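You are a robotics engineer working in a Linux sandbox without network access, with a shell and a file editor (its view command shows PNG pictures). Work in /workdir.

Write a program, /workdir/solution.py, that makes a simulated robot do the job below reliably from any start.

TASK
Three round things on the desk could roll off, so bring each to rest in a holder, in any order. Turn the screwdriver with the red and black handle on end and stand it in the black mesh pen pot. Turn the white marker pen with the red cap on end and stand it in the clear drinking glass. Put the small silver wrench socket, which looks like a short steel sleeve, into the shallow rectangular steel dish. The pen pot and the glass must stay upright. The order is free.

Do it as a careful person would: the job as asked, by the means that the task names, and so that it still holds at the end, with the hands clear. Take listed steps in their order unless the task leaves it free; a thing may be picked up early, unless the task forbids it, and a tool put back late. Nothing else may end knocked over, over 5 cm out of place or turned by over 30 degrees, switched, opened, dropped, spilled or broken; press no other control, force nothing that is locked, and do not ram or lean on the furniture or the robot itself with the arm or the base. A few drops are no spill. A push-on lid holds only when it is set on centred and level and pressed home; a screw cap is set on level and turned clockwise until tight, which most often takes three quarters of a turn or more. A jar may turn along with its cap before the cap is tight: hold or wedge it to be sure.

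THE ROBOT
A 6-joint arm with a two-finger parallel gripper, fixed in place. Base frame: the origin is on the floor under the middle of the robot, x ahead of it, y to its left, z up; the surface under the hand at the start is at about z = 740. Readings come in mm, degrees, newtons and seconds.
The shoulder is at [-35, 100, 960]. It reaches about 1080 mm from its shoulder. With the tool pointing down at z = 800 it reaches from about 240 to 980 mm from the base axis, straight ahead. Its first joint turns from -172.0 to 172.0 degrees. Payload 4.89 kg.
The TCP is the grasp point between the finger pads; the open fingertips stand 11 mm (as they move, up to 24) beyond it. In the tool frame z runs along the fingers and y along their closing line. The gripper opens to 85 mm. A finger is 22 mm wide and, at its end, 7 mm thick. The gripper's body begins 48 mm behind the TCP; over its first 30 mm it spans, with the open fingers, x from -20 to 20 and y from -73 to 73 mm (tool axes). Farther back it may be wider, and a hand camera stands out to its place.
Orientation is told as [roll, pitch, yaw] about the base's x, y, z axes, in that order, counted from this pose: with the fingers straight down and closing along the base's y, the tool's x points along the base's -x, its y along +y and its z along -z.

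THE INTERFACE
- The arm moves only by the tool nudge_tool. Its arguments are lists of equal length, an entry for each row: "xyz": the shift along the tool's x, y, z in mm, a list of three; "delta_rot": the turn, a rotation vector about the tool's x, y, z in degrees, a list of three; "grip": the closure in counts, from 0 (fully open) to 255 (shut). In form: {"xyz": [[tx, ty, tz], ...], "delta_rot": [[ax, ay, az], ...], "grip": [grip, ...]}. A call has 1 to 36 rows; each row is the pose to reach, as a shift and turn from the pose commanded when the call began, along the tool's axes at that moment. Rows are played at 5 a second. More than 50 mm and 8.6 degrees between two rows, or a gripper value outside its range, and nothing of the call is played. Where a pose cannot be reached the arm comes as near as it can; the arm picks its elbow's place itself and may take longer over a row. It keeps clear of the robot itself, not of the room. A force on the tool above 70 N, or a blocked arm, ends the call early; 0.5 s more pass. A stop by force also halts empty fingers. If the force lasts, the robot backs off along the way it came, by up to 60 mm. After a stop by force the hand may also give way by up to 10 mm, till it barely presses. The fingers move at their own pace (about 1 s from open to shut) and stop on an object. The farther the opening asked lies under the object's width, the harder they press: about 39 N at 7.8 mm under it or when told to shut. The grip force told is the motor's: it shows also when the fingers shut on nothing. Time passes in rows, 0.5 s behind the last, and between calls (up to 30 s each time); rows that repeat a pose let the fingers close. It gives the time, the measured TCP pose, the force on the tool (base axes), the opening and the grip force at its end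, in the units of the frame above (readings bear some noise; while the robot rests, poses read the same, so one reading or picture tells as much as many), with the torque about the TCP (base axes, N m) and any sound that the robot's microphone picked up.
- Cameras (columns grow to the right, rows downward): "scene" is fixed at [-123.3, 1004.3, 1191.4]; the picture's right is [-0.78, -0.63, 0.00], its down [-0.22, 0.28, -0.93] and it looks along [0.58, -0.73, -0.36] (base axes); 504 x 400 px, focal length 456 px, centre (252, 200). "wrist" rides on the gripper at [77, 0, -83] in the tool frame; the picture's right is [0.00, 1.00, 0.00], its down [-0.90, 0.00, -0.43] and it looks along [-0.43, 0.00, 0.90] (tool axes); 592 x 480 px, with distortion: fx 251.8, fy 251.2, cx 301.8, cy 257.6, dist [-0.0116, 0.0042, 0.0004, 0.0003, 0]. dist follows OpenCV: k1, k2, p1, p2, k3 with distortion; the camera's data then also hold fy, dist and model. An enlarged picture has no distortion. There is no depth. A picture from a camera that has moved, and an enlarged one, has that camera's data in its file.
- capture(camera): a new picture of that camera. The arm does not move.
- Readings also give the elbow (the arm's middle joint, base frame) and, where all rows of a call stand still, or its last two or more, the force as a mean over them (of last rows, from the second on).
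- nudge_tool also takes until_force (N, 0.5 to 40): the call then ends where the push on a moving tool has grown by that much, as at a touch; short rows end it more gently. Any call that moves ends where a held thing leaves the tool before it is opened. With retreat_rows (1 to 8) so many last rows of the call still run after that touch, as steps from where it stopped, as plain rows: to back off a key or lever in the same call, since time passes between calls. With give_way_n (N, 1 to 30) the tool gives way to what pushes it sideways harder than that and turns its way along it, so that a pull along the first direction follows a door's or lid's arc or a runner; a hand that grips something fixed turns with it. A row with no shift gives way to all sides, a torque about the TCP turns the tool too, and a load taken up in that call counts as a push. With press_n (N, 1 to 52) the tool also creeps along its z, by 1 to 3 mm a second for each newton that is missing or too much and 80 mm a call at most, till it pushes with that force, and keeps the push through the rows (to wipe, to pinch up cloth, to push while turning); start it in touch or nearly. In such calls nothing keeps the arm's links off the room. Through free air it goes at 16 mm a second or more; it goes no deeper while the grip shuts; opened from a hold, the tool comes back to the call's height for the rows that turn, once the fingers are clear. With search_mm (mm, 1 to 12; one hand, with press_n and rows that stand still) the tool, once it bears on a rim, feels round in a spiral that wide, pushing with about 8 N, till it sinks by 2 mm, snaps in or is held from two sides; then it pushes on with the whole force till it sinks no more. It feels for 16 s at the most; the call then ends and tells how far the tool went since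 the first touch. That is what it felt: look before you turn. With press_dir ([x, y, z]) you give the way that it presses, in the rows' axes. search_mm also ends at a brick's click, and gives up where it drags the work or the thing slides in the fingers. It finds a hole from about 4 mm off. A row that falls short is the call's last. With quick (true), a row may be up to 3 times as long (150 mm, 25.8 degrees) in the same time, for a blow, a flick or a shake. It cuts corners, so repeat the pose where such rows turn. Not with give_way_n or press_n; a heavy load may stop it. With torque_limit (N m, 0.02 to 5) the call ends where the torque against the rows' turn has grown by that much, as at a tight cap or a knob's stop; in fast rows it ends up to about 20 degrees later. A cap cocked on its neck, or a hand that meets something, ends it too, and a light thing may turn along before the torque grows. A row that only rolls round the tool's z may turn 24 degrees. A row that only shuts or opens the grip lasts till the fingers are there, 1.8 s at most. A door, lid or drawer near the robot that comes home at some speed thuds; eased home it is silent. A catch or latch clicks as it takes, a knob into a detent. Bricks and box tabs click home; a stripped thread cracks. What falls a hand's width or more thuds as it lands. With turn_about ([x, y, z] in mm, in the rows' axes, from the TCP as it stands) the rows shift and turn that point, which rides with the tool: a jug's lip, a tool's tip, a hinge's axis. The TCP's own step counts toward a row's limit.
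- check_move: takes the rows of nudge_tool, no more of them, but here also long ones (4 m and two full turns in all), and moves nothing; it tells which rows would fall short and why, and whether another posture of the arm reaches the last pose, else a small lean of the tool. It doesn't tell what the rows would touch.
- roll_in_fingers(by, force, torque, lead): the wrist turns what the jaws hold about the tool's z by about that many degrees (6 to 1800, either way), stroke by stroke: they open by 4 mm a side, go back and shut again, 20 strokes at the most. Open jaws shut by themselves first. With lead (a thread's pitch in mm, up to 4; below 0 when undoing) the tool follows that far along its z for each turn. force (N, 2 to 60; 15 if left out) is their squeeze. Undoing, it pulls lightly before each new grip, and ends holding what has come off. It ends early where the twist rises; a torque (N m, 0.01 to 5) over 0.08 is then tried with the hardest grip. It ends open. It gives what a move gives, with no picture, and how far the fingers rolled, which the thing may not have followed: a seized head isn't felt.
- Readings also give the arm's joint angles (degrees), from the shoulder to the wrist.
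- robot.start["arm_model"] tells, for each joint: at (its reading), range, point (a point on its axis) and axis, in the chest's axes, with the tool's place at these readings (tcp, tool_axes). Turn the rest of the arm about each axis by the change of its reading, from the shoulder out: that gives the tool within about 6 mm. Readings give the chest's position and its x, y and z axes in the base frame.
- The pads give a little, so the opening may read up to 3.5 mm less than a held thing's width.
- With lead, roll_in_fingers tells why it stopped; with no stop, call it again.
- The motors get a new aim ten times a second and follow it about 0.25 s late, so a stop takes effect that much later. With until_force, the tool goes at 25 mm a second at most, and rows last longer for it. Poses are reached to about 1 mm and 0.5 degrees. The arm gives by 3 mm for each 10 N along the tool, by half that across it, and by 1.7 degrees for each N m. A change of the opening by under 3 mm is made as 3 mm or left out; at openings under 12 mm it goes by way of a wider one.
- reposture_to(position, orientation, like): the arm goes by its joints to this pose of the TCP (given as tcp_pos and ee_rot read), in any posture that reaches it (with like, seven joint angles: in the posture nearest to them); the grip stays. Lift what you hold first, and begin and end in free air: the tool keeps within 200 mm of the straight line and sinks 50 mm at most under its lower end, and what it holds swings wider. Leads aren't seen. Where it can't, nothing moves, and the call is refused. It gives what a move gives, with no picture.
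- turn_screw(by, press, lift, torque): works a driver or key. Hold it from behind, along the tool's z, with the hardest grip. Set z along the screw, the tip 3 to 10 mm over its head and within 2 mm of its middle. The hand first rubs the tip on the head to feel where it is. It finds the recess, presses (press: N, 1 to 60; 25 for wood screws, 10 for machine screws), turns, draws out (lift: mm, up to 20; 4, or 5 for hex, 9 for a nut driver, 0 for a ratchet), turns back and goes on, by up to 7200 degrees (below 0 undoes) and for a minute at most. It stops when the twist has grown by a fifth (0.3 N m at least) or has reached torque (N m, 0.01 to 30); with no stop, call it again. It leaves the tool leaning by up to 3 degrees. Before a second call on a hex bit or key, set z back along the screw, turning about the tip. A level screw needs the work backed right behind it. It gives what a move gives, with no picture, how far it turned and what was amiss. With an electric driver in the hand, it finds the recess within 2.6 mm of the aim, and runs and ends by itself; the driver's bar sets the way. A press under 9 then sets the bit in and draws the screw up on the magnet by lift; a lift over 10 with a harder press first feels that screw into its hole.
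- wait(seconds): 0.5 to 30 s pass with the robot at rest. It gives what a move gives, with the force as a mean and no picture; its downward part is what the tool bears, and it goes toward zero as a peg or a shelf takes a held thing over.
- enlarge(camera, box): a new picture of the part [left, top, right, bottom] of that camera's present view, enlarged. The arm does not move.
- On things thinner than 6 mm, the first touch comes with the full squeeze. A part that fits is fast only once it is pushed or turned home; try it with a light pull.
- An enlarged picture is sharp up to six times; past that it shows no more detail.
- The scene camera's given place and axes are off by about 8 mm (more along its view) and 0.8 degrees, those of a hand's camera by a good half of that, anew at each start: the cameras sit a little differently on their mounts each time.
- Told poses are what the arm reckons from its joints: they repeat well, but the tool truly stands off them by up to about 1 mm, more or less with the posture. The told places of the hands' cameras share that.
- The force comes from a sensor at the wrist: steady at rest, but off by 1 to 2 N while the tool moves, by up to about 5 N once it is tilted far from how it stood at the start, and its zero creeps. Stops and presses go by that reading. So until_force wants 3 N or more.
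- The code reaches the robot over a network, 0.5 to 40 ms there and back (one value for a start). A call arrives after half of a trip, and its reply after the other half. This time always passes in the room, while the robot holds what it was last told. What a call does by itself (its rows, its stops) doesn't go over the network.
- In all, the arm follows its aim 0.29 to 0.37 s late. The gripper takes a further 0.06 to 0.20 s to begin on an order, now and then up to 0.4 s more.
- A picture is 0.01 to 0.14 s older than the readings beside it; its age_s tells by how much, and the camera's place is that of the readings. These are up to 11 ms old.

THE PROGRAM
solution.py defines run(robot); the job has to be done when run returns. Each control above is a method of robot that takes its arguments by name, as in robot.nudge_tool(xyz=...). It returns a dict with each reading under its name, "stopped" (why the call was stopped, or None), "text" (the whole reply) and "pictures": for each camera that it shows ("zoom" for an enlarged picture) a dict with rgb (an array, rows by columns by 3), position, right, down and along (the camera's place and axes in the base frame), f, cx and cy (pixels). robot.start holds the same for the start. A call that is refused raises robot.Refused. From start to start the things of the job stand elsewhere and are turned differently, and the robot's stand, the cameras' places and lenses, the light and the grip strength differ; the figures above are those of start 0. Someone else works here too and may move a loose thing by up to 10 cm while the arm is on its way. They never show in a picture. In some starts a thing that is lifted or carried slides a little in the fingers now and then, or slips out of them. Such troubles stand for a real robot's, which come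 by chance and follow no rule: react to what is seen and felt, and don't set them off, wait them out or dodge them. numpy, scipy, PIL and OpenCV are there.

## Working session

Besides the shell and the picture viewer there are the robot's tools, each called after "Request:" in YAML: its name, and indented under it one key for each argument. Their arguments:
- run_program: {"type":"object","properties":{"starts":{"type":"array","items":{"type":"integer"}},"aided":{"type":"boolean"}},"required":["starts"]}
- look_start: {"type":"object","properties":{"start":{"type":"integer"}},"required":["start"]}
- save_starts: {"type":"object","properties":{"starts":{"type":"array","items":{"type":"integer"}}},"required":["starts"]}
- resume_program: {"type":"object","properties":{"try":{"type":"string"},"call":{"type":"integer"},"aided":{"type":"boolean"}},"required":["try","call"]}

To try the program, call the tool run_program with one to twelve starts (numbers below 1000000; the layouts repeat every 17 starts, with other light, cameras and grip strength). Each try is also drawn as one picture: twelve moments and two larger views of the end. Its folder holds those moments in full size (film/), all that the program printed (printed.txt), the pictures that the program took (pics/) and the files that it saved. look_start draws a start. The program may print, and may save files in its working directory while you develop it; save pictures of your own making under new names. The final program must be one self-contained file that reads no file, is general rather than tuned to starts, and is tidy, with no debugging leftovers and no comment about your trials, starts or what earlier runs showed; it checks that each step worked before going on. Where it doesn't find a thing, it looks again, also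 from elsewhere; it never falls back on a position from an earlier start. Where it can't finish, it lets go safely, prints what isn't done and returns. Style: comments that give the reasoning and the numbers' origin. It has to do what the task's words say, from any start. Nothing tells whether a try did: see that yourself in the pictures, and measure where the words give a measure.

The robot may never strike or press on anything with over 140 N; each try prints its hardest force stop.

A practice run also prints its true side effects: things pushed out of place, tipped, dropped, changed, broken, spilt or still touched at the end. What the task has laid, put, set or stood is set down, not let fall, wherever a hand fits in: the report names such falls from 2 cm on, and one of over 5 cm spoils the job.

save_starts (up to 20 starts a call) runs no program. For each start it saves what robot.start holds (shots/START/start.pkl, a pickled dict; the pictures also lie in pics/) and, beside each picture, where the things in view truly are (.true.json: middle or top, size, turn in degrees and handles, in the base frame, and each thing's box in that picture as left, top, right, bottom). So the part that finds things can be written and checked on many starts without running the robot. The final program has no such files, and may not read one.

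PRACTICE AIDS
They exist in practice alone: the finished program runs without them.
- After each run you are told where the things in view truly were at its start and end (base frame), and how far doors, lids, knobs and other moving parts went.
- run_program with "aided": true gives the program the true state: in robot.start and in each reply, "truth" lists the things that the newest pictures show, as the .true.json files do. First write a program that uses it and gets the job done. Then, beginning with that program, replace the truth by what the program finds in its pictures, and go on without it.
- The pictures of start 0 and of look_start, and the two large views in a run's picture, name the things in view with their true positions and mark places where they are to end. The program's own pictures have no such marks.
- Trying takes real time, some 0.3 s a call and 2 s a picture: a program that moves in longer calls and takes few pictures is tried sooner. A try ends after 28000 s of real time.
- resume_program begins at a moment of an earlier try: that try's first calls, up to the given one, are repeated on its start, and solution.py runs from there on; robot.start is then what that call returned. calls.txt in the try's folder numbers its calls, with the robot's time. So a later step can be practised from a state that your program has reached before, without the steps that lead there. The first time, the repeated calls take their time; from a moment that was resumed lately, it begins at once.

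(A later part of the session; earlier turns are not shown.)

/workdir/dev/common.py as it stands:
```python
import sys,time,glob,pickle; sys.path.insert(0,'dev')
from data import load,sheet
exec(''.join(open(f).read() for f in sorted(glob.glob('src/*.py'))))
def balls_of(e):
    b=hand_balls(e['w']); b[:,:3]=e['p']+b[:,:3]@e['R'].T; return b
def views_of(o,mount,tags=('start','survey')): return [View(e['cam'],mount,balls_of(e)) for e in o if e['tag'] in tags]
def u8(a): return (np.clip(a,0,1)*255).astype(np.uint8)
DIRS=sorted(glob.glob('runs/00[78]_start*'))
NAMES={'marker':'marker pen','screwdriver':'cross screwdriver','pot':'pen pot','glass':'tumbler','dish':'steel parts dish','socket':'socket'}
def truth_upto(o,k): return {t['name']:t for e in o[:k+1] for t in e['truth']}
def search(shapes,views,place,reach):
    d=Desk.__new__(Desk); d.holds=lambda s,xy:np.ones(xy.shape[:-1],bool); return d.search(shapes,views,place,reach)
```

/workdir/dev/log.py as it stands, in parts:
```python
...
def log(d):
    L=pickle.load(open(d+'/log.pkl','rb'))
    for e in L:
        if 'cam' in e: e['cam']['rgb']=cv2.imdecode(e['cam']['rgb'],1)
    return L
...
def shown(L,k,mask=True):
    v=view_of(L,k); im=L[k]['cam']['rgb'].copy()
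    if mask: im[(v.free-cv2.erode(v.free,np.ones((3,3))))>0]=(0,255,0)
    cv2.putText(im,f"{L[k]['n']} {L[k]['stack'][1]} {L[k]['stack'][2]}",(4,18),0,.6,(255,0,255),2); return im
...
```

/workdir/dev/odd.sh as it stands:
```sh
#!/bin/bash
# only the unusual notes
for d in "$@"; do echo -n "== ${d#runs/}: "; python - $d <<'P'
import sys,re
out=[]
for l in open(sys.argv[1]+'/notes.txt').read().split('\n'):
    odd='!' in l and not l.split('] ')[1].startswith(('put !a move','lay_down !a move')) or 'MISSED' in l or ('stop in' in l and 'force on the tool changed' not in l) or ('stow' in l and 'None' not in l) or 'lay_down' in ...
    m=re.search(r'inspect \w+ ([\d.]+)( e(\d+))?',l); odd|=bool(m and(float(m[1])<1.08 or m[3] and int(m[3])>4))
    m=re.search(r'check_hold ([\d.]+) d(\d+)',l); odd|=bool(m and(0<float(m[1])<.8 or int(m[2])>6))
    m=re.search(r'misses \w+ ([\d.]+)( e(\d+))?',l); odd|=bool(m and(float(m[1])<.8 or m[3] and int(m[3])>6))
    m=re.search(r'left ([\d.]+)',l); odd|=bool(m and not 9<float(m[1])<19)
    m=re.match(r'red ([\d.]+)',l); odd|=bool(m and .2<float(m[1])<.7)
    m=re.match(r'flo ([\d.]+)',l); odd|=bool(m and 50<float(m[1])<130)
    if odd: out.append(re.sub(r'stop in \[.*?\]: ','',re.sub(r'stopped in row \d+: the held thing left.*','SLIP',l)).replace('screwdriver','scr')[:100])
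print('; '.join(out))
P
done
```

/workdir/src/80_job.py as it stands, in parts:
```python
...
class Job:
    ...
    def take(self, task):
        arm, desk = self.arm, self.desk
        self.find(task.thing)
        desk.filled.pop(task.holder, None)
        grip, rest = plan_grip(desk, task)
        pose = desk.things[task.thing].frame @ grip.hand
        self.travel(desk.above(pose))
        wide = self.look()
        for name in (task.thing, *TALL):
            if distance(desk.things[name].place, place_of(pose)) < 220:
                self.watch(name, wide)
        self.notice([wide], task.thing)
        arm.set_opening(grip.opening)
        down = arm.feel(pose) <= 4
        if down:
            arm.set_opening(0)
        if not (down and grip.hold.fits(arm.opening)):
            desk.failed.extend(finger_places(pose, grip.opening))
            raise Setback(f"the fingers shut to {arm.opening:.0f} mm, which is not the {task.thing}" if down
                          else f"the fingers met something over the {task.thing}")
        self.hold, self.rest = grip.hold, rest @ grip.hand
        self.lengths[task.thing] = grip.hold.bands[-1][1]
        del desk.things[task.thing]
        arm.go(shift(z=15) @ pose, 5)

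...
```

Request:
run_program:
  starts: [2,4,5,6,8,9]
  aided: true

```text
start 2: the program ran to its end; ended at 595 s after 336 calls; force stops 0; side effects: none; picture: runs/025_start2/film.png
truly, at the start (base frame, mm): cross screwdriver middle [785.0, 247.0, 755.0], turned -69.0 degrees; pen pot middle [499.0, 472.0, 789.0], turned 99.0 degrees; marker pen middle [132.0, 764.0, 749.0], turned -136.0 degrees; tumbler middle [303.0, 566.0, 786.0], turned -38.0 degrees; socket middle [561.0, 406.0, 754.0], turned -10.0 degrees; steel parts dish middle [629.0, 339.0, 750.0], turned -119.0 degrees; kitchen scale tare button middle [526.0, 646.0, 759.0], slid to -0.0 (shut 0.0, open 2.0); throttle stick middle [687.0, 612.0, 806.0], turned to -26.0 degrees (shut -26.0, open 26.0); transmitter power switch middle [698.0, 564.0, 790.0], slid to 0.0 (shut 0.0, open 10.0)
truly, at the end (base frame, mm): cross screwdriver middle [521.0, 477.0, 842.0], turned 18.0 degrees; pen pot middle [498.0, 472.0, 789.0], turned 99.0 degrees; marker pen middle [293.0, 572.0, 812.0], turned 168.0 degrees; tumbler middle [303.0, 566.0, 786.0], turned -38.0 degrees; socket middle [629.0, 339.0, 757.0], turned -165.0 degrees; steel parts dish middle [629.0, 339.0, 750.0], turned -119.0 degrees; kitchen scale tare button middle [526.0, 646.0, 759.0], slid to -0.0 (shut 0.0, open 2.0); throttle stick middle [687.0, 612.0, 806.0], turned to -26.0 degrees (shut -26.0, open 26.0); transmitter power switch middle [698.0, 564.0, 790.0], slid to 0.0 (shut 0.0, open 10.0); rudder gimbal middle [697.0, 622.0, 777.0], turned to 0.0 degrees (shut 0.0, open 26.0); radio transmitter middle [731.0, 589.0, 768.0], turned -45.0 degrees; elevator stick middle [763.0, 555.0, 810.0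], turned to 0.0 degrees (shut 0.0, open 26.0); kitchen scale middle [548.0, 746.0, 749.0], turned -45.0 degrees; aileron gimbal middle [763.0, 555.0, 777.0], turned to 0.0 degrees (shut 0.0, open 26.0); motor hold switch middle [809.0, 574.0, 804.0], turned to 18.0 degrees (shut -18.0, open 18.0); steel box latch middle [717.0, 760.0, 817.0], turned to -0.0 degrees (shut 0.0, open 110.0)
truly, parts that move: kitchen scale tare button slides from 0 (shut) to 2 (open) mm: -0 at the start, -0 to -0 on the way, -0 at the end; throttle stick turns from -26 (shut) to 26 (open) degrees: -26 at the start, -26 to -26 on the way, -26 at the end; transmitter power switch slides from 0 (shut) to 10 (open) mm: 0 at the start, 0 to 0 on the way, 0 at the end; checker step key slides from 0 (shut) to 2 (open) mm: -0 at the start, -0 to -0 on the way, -0 at the end; elevator stick turns from 0 (shut) to 26 (open) degrees: 0 at the start, 0 to 0 on the way, 0 at the end; aileron gimbal turns from 0 (shut) to 26 (open) degrees: 0 at the start, 0 to 0 on the way, 0 at the end; rudder gimbal turns from 0 (shut) to 26 (open) degrees: 0 at the start, 0 to 0 on the way, 0 at the end; steel box latch turns from 0 (shut) to 110 (open) degrees: -0 at the start, -0 to -0 on the way, -0 at the end

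start 4: the program ran to its end; ended at 846 s after 483 calls; force stops 0; side effects: none; picture: runs/025_start4/film.png
truly, at the start (base frame, mm): cross screwdriver middle [877.0, 143.0, 755.0], turned 154.0 degrees; pen pot middle [409.0, 387.0, 789.0], turned -142.0 degrees; marker pen middle [309.0, 581.0, 749.0], turned 152.0 degrees; tumbler middle [511.0, 293.0, 786.0], turned 106.0 degrees; socket middle [635.0, 320.0, 754.0], turned -132.0 degrees; steel parts dish middle [749.0, 46.0, 750.0], turned 67.0 degrees
truly, at the end (base frame, mm): cross screwdriver middle [404.0, 395.0, 845.0], turned 108.0 degrees; pen pot middle [409.0, 387.0, 789.0], turned -142.0 degrees; marker pen middle [507.0, 281.0, 812.0], turned 88.0 degrees; tumbler middle [511.0, 293.0, 786.0], turned 106.0 degrees; socket middle [749.0, 45.0, 751.0], turned -120.0 degrees; steel parts dish middle [749.0, 46.0, 750.0], turned 67.0 degrees; kitchen scale tare button middle [561.0, 540.0, 759.0], slid to -0.0 (shut 0.0, open 2.0); throttle stick middle [722.0, 505.0, 806.0], turned to -26.0 degrees (shut -26.0, open 26.0); transmitter power switch middle [733.0, 457.0, 790.0], slid to 0.0 (shut 0.0, open 10.0); kitchen scale middle [583.0, 640.0, 749.0], turned -45.0 degrees; rudder gimbal middle [732.0, 515.0, 777.0], turned to 0.0 degrees (shut 0.0, open 26.0); radio transmitter middle [766.0, 483.0, 768.0], turned -45.0 degrees
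truly, parts that move: checker step key slides from 0 (shut) to 2 (open) mm: -0 at the start, -0 to -0 on the way, -0 at the end; elevator stick turns from 0 (shut) to 26 (open) degrees: 0 at the start, 0 to 0 on the way, 0 at the end; throttle stick turns from -26 (shut) to 26 (open) degrees: -26 at the start, -26 to -26 on the way, -26 at the end; aileron gimbal turns from 0 (shut) to 26 (open) degrees: 0 at the start, 0 to 0 on the way, 0 at the end; rudder gimbal turns from 0 (shut) to 26 (open) degrees: 0 at the start, 0 to 0 on the way, 0 at the end; motor hold switch turns from -18 (shut) to 18 (open) degrees: 18 at the start, 18 to 18 on the way, 18 at the end; transmitter power switch slides from 0 (shut) to 10 (open) mm: 0 at the start, 0 to 0 on the way, 0 at the end; steel box latch turns from 0 (shut) to 110 (open) degrees: -0 at the start, -0 to -0 on the way, -0 at the end

start 5: the program ran to its end; ended at 695 s after 369 calls; force stops 0; side effects: none; picture: runs/025_start5/film.png
truly, at the start (base frame, mm): cross screwdriver middle [619.0, 236.0, 755.0], turned -137.0 degrees; pen pot middle [582.0, 364.0, 789.0], turned 96.0 degrees; marker pen middle [277.0, 612.0, 749.0], turned 105.0 degrees; tumbler middle [385.0, 529.0, 786.0], turned -169.0 degrees; socket middle [513.0, 457.0, 754.0], turned -26.0 degrees; steel parts dish middle [695.0, 73.0, 750.0], turned 49.0 degrees; transmitter power switch middle [698.0, 493.0, 790.0], slid to 0.0 (shut 0.0, open 10.0); elevator stick middle [763.0, 484.0, 810.0], turned to 0.0 degrees (shut 0.0, open 26.0); checker step key middle [849.0, 300.0, 759.0], slid to -0.0 (shut 0.0, open 2.0); cell checker middle [841.0, 332.0, 749.0], turned -45.0 degrees; throttle stick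 middle [687.0, 541.0, 806.0], turned to -26.0 degrees (shut -26.0, open 26.0); aileron gimbal middle [763.0, 484.0, 777.0], turned to 0.0 degrees (shut 0.0, open 26.0); radio transmitter middle [731.0, 519.0, 768.0], turned -45.0 degrees
truly, at the end (base frame, mm): cross screwdriver middle [570.0, 365.0, 845.0], turned -174.0 degrees; pen pot middle [582.0, 364.0, 789.0], turned 96.0 degrees; marker pen middle [398.0, 533.0, 811.0], turned -175.0 degrees; tumbler middle [385.0, 529.0, 786.0], turned -169.0 degrees; socket middle [690.0, 73.0, 751.0], turned -110.0 degrees; steel parts dish middle [691.0, 73.0, 750.0], turned 50.0 degrees; transmitter power switch middle [698.0, 493.0, 790.0], slid to 0.0 (shut 0.0, open 10.0); throttle stick middle [687.0, 541.0, 806.0], turned to -26.0 degrees (shut -26.0, open 26.0); elevator stick middle [763.0, 484.0, 810.0], turned to 0.0 degrees (shut 0.0, open 26.0); radio transmitter middle [731.0, 519.0, 768.0], turned -45.0 degrees; aileron gimbal middle [763.0, 484.0, 777.0], turned to 0.0 degrees (shut 0.0, open 26.0); rudder gimbal middle [697.0, 551.0, 777.0], turned to 0.0 degrees (shut 0.0, open 26.0); kitchen scale tare button middle [526.0, 576.0, 759.0], slid to -0.0 (shut 0.0, open 2.0); motor hold switch middle [809.0, 504.0, 804.0], turned to 18.0 degrees (shut -18.0, open 18.0); checker step key middle [849.0, 300.0, 759.0], slid to -0.0 (shut 0.0, open 2.0); cell checker middle [841.0, 332.0, 749.0], turned -45.0 degrees
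truly, parts that move: transmitter power switch slides from 0 (shut) to 10 (open) mm: 0 at the start, 0 to 0 on the way, 0 at the end; elevator stick turns from 0 (shut) to 26 (open) degrees: 0 at the start, 0 to 0 on the way, 0 at the end; checker step key slides from 0 (shut) to 2 (open) mm: -0 at the start, -0 to -0 on the way, -0 at the end; throttle stick turns from -26 (shut) to 26 (open) degrees: -26 at the start, -26 to -26 on the way, -26 at the end; aileron gimbal turns from 0 (shut) to 26 (open) degrees: 0 at the start, 0 to 0 on the way, 0 at the end; motor hold switch turns from -18 (shut) to 18 (open) degrees: 18 at the start, 18 to 18 on the way, 18 at the end; rudder gimbal turns from 0 (shut) to 26 (open) degrees: 0 at the start, 0 to 0 on the way, 0 at the end; kitchen scale tare button slides from 0 (shut) to 2 (open) mm: -0 at the start, -0 to -0 on the way, -0 at the end

start 6: the program ran to its end; ended at 748 s after 420 calls; force stops 0; side effects: none; picture: runs/025_start6/film.png
truly, at the start (base frame, mm): cross screwdriver middle [753.0, 258.0, 755.0], turned -75.0 degrees; pen pot middle [482.0, 291.0, 789.0], turned -46.0 degrees; marker pen middle [203.0, 667.0, 749.0], turned -32.0 degrees; tumbler middle [426.0, 540.0, 786.0], turned 20.0 degrees; socket middle [693.0, 35.0, 754.0], turned -55.0 degrees; steel parts dish middle [635.0, 141.0, 750.0], turned 109.0 degrees; kitchen scale tare button middle [526.0, 576.0, 759.0], slid to -0.0 (shut 0.0, open 2.0); kitchen scale middle [548.0, 675.0, 749.0], turned -45.0 degrees; throttle stick middle [687.0, 541.0, 806.0], turned to -26.0 degrees (shut -26.0, open 26.0)
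truly, at the end (base frame, mm): cross screwdriver middle [480.0, 297.0, 845.0], turned 107.0 degrees; pen pot middle [482.0, 291.0, 789.0], turned -46.0 degrees; marker pen middle [417.0, 548.0, 812.0], turned 153.0 degrees; tumbler middle [426.0, 540.0, 786.0], turned 20.0 degrees; socket middle [636.0, 140.0, 757.0], turned -122.0 degrees; steel parts dish middle [635.0, 141.0, 750.0], turned 109.0 degrees; transmitter power switch middle [698.0, 493.0, 790.0], slid to 0.0 (shut 0.0, open 10.0); throttle stick middle [687.0, 541.0, 806.0], turned to -26.0 degrees (shut -26.0, open 26.0); elevator stick middle [763.0, 484.0, 810.0], turned to 0.0 degrees (shut 0.0, open 26.0); radio transmitter middle [731.0, 519.0, 768.0], turned -45.0 degrees; aileron gimbal middle [763.0, 484.0, 777.0], turned to 0.0 degrees (shut 0.0, open 26.0); rudder gimbal middle [697.0, 551.0, 777.0], turned to 0.0 degrees (shut 0.0, open 26.0)
truly, parts that move: kitchen scale tare button slides from 0 (shut) to 2 (open) mm: -0 at the start, -0 to -0 on the way, -0 at the end; throttle stick turns from -26 (shut) to 26 (open) degrees: -26 at the start, -26 to -26 on the way, -26 at the end; checker step key slides from 0 (shut) to 2 (open) mm: -0 at the start, -0 to -0 on the way, -0 at the end; elevator stick turns from 0 (shut) to 26 (open) degrees: 0 at the start, 0 to 0 on the way, 0 at the end; aileron gimbal turns from 0 (shut) to 26 (open) degrees: 0 at the start, 0 to 0 on the way, 0 at the end; rudder gimbal turns from 0 (shut) to 26 (open) degrees: 0 at the start, 0 to 0 on the way, 0 at the end; servo horn turns from -70 (shut) to 70 (open) degrees: 22 at the start, 22 to 22 on the way, 22 at the end; transmitter power switch slides from 0 (shut) to 10 (open) mm: 0 at the start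, 0 to 0 on the way, 0 at the end

start 8: the program ran to its end; ended at 831 s after 458 calls; force stops 0; side effects: none; picture: runs/025_start8/film.png
truly, at the start (base frame, mm): cross screwdriver middle [656.0, 279.0, 755.0], turned 162.0 degrees; pen pot middle [599.0, 461.0, 789.0], turned -40.0 degrees; marker pen middle [232.0, 789.0, 749.0], turned 88.0 degrees; tumbler middle [350.0, 611.0, 786.0], turned 130.0 degrees; socket middle [440.0, 473.0, 754.0], turned -163.0 degrees; steel parts dish middle [846.0, 110.0, 750.0], turned 157.0 degrees; kitchen scale tare button middle [526.0, 647.0, 759.0], slid to -0.0 (shut 0.0, open 2.0)
truly, at the end (base frame, mm): cross screwdriver middle [618.0, 477.0, 842.0], turned 30.0 degrees; pen pot middle [599.0, 461.0, 789.0], turned -40.0 degrees; marker pen middle [340.0, 618.0, 811.0], turned 158.0 degrees; tumbler middle [350.0, 611.0, 786.0], turned 130.0 degrees; socket middle [846.0, 109.0, 752.0], turned 150.0 degrees; steel parts dish middle [844.0, 111.0, 750.0], turned 156.0 degrees; transmitter power switch middle [698.0, 564.0, 790.0], slid to 0.0 (shut 0.0, open 10.0); elevator stick middle [763.0, 555.0, 810.0], turned to 0.0 degrees (shut 0.0, open 26.0); throttle stick middle [686.0, 612.0, 806.0], turned to -26.0 degrees (shut -26.0, open 26.0); radio transmitter middle [731.0, 590.0, 768.0], turned -45.0 degrees; aileron gimbal middle [763.0, 555.0, 777.0], turned to 0.0 degrees (shut 0.0, open 26.0); rudder gimbal middle [696.0, 622.0, 777.0], turned to 0.0 degrees (shut 0.0, open 26.0); motor hold switch middle [809.0, 575.0, 804.0], turned to 18.0 degrees (shut -18.0, open 18.0); cell checker middle [841.0, 403.0, 749.0], turned -45.0 degrees; checker step key middle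 [848.0, 371.0, 759.0], slid to -0.0 (shut 0.0, open 2.0); steel box latch middle [717.0, 760.0, 817.0], turned to -0.0 degrees (shut 0.0, open 110.0)
truly, parts that move: kitchen scale tare button slides from 0 (shut) to 2 (open) mm: -0 at the start, -0 to -0 on the way, -0 at the end; aileron gimbal turns from 0 (shut) to 26 (open) degrees: 0 at the start, 0 to 0 on the way, 0 at the end; rudder gimbal turns from 0 (shut) to 26 (open) degrees: 0 at the start, 0 to 0 on the way, 0 at the end; checker step key slides from 0 (shut) to 2 (open) mm: -0 at the start, -0 to -0 on the way, -0 at the end; steel box latch turns from 0 (shut) to 110 (open) degrees: -0 at the start, -0 to -0 on the way, -0 at the end; transmitter power switch slides from 0 (shut) to 10 (open) mm: 0 at the start, 0 to 0 on the way, 0 at the end; throttle stick turns from -26 (shut) to 26 (open) degrees: -26 at the start, -26 to -26 on the way, -26 at the end; elevator stick turns from 0 (shut) to 26 (open) degrees: 0 at the start, 0 to 0 on the way, 0 at the end

start 9: the program ran to its end; ended at 545 s after 321 calls; force stops 0; side effects: none; picture: runs/025_start9/film.png
truly, at the start (base frame, mm): cross screwdriver middle [817.0, 200.0, 755.0], turned -48.0 degrees; pen pot middle [556.0, 238.0, 789.0], turned 46.0 degrees; marker pen middle [263.0, 658.0, 749.0], turned -30.0 degrees; tumbler middle [582.0, 354.0, 786.0], turned -141.0 degrees; socket middle [460.0, 285.0, 754.0], turned 146.0 degrees; steel parts dish middle [808.0, 66.0, 750.0], turned 110.0 degrees
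truly, at the end (base frame, mm): cross screwdriver middle [555.0, 233.0, 845.0], turned -114.0 degrees; pen pot middle [556.0, 238.0, 789.0], turned 46.0 degrees; marker pen middle [531.0, 364.0, 749.0], turned -104.0 degrees; tumbler middle [582.0, 354.0, 786.0], turned -141.0 degrees; socket middle [807.0, 67.0, 751.0], turned 100.0 degrees; steel parts dish middle [808.0, 66.0, 750.0], turned 110.0 degrees; transmitter power switch middle [698.0, 493.0, 790.0], slid to 0.0 (shut 0.0, open 10.0); elevator stick middle [763.0, 484.0, 810.0], turned to 0.0 degrees (shut 0.0, open 26.0); throttle stick middle [687.0, 541.0, 806.0], turned to -26.0 degrees (shut -26.0, open 26.0); radio transmitter middle [731.0, 519.0, 768.0], turned -45.0 degrees; aileron gimbal middle [763.0, 484.0, 777.0], turned to 0.0 degrees (shut 0.0, open 26.0); kitchen scale tare button middle [526.0, 576.0, 759.0], slid to -0.0 (shut 0.0, open 2.0); checker step key middle [849.0, 300.0, 759.0], slid to -0.0 (shut 0.0, open 2.0); rudder gimbal middle [697.0, 551.0, 777.0], turned to 0.0 degrees (shut 0.0, open 26.0); cell checker middle [841.0, 332.0, 749.0], turned -45.0 degrees
truly, parts that move: elevator stick turns from 0 (shut) to 26 (open) degrees: 0 at the start, 0 to 0 on the way, 0 at the end; aileron gimbal turns from 0 (shut) to 26 (open) degrees: 0 at the start, 0 to 0 on the way, 0 at the end; throttle stick turns from -26 (shut) to 26 (open) degrees: -26 at the start, -26 to -26 on the way, -26 at the end; rudder gimbal turns from 0 (shut) to 26 (open) degrees: 0 at the start, 0 to 0 on the way, 0 at the end; kitchen scale tare button slides from 0 (shut) to 2 (open) mm: -0 at the start, -0 to -0 on the way, -0 at the end; transmitter power switch slides from 0 (shut) to 10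 (open) mm: 0 at the start, 0 to 0 on the way, 0 at the end; checker step key slides from 0 (shut) to 2 (open) mm: -0 at the start, -0 to -0 on the way, -0 at the end; motor hold switch turns from -18 (shut) to 18 (open) degrees: 18 at the start, 18 to 18 on the way, 18 at the end
Not done: the marker is not in the glass (the hand has no room or reach at the marker or the glass).
```

```bash
cd /workdir; dev/odd.sh runs/025_* | sed 's/; \[[0-9]*\] put !drop//g; s/the fingers met something over the/BUMP/g; s/; \[[0-9]*\] put !the [a-z]* slid in the fingers//g'
```

```text
== 025_start2: [45] !DROP socket top=False h=13 g=-1; [74] !DROP socket top=False h=13 g=-2; [137] SLIP; [172] !DROP marker top=False h=13 g=-3; [222] inspect pot 1.47 e5; [236] SLIP; [246] inspect pot 1.47 e6; [271] !DROP scr top=False h=18 g=5; [281] inspect pot 1.47 e6; [297] check_hold !the scr slid in the fingers; [300] check_hold 0.71 d2; [303] check_hold 0.70 d1
== 025_start4: [45] !DROP socket top=False h=13 g=-1; [79] !DROP socket top=False h=33 g=-0; [153] !DROP marker top=False h=3 g=5; [178] SLIP; [178] take !a move ended early (SLIP; [194] inspect marker 1.06 e1; [204] SLIP; [230] SLIP; [256] SLIP; [289] check_hold !the marker slid in the fingers; [334] !DROP scr top=True h=33 g=-13; [369] !DROP scr top=False h=3 g=6; [396] lay_down ; [396] put !the scr could not be held so that it goes into the pot; [417] SLIP; [417] take !a move ended early (SLIP; [443] check_hold !the scr slid in the fingers
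== 025_start5: [47] !DROP socket top=False h=18 g=-1; [76] !DROP socket top=False h=18 g=-1; [152] !DROP marker top=False h=3 g=2; [182] !DROP marker top=True h=33 g=-21; [253] !DROP scr top=False h=18 g=4; [282] !DROP scr top=True h=18 g=-4; [309] lay_down ; [309] put !the scr could not be held so that it goes into the pot
== 025_start6: [44] !DROP socket top=False h=13 g=-3; [73] !DROP socket top=False h=18 g=-0; [103] SLIP; [103] take !a move ended early (SLIP; [127] SLIP; [163] !DROP marker top=True h=73 g=-8; [188] check_hold !the marker slid in the fingers; [233] !DROP scr top=False h=3 g=3; [268] !DROP scr top=False h=18 g=4; [294] stopped in row 16: the force on the tool changed by as much as was asked; the commanded po; [295] lay_down ; [295] put !the scr could not be held so that it goes into the pot; [317] SLIP
== 025_start8: [46] !DROP socket top=False h=28 g=1; [76] SLIP; [106] SLIP; [181] !DROP marker top=False h=3 g=4; [211] !DROP marker top=True h=18 g=-12; [238] check_hold !the marker slid in the fingers; [281] SLIP; [317] !DROP scr top=True h=23 g=-18; [340] SLIP; [340] take !a move ended early (SLIP; [364] SLIP; [394] SLIP; [394] take !a move ended early (SLIP
== 025_start9: [42] SLIP; [77] !DROP socket top=False h=33 g=-1; [93] take !the hand has no room or reach at the socket or the dish; [93] stow the hand has no room or reach at the socket or the dish; [107] take !the marker was not where it had been; [137] !DROP marker top=False h=3 g=3; red 0.6000000238418579; [171] !DROP scr top=True h=23 g=-19; [187] inspect scr 1.07 e3; [190] misses scr 1.16 e17 MISSED; [190] take !the scr was not where it had been; [202] inspect scr 1.06 e4; [215] !DROP scr top=True h=48 g=-17; [231] inspect scr 1.13 e11; [234] misses scr 1.05 e7; [240] check_hold !the scr slid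 in the fingers; [315] take !the hand has no room or reach at the marker or the glass; [315] stow the hand has no room or reach at the marker or the glass
```

```bash
cd /workdir; cat > dev/tmp1.py <<'E'
exec(open('dev/log.py').read())
ims=[]
for d,ns in (('9',(93,144,147)),('2',(222,300,303))):
    L=log('runs/025_start'+d)
    for n in ns:
        k=max(i for i in range(n) if L[i]['call']=='capture'); ims.append(shown(L,k,False)); print(d,n,{m:(t['centre'],t['tilt']) for m,t in L[k]['truth'].items() if t})
cv2.imwrite('dev/out.png',np.vstack([np.hstack(ims[i:i+3]) for i in range(0,6,3)])[...,::-1])
E
python dev/tmp1.py; cat runs/0{16,17,18,19,22,24,25}_*/notes.txt | grep '^red' | awk '{printf "%.2f\n",$2}' | sort -n | uniq -c | awk '{printf "%s:%s ",$2,$1}'; cat dev/e_in.py
```

```text
9 93 {'marker': ([263.0, 658.0, 749.0], 0), 'screwdriver': ([817.0, 200.0, 755.0], 0), 'pot': ([556.0, 238.0, 789.0], 0), 'glass': ([582.0, 354.0, 786.0], 0), 'dish': ([808.0, 66.0, 750.0], 0), 'socket': ([753.0, 224.0, 748.0], 90)}
9 144 {'marker': ([531.0, 364.0, 749.0], 0), 'screwdriver': ([817.0, 200.0, 755.0], 0), 'pot': ([556.0, 238.0, 789.0], 0), 'glass': ([582.0, 354.0, 786.0], 0), 'dish': ([808.0, 66.0, 750.0], 0), 'socket': ([753.0, 224.0, 748.0], 90)}
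9 147 {'marker': ([531.0, 364.0, 749.0], 0), 'screwdriver': ([817.0, 200.0, 755.0], 0), 'pot': ([556.0, 238.0, 789.0], 0), 'glass': ([582.0, 354.0, 786.0], 0), 'dish': ([808.0, 66.0, 750.0], 0), 'socket': ([753.0, 224.0, 748.0], 90)}
2 222 {'marker': ([293.0, 572.0, 812.0], 56), 'screwdriver': ([785.0, 247.0, 755.0], 0), 'pot': ([499.0, 472.0, 789.0], 0), 'glass': ([303.0, 566.0, 786.0], 0), 'dish': ([629.0, 339.0, 750.0], 0), 'socket': ([629.0, 339.0, 757.0], 0)}
2 300 {'marker': ([293.0, 572.0, 812.0], 56), 'screwdriver': ([453.0, 534.0, 939.0], 47), 'pot': ([499.0, 472.0, 789.0], 0), 'glass': ([303.0, 566.0, 786.0], 0), 'dish': ([629.0, 339.0, 750.0], 0), 'socket': ([629.0, 339.0, 757.0], 0)}
2 303 {'marker': ([293.0, 572.0, 812.0], 56), 'screwdriver': ([563.0, 495.0, 937.0], 47), 'pot': ([499.0, 472.0, 789.0], 0), 'glass': ([303.0, 566.0, 786.0], 0), 'dish': ([629.0, 339.0, 750.0], 0), 'socket': ([629.0, 339.0, 757.0], 0)}
0.00:149 0.01:2 0.02:2 0.03:1 0.13:1 0.50:1 0.57:1 0.59:1 0.60:1 0.61:1 0.67:1 0.72:1 0.73:1 0.74:1 0.76:1 0.77:2 0.99:1 1.00:220 exec(open('dev/log.py').read())
R={}
for d in sys.argv[1:]:
    L=log(d)
    for n,th in(('dish','socket'),('glass','marker'),('pot','screwdriver')):
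        ks=[k for k,e in enumerate(L) if e['call']=='enlarge' and f'inspect({n})' in e['stack'] and not e['hold']]
        ks=list(zip(ks[::2],ks[1::2])); ks=ks[:2]+ks[2:][-1:]
        for a,b in ks:
            e=L[b]; s=true_sighting(e,n); inn=np.linalg.norm(np.subtract(e['truth'][th]['centre'],e['truth'][n]['centre'])[:2])<55
            r=floor_edges(s,[view_of(L,a),view_of(L,b)]) if n=='dish' else red_level(s,[view_of(L,a-1),view_of(L,b-1)],*((52,range(115,145,5)) if n=='glass' else (28,range(85,105,5))))
            R.setdefault((n,bool(inn)),[]).append(np.round(r).astype(int).tolist() if n=='dish' else round(float(r),2))
for k,v in sorted(R.items()): print(k,v)
```

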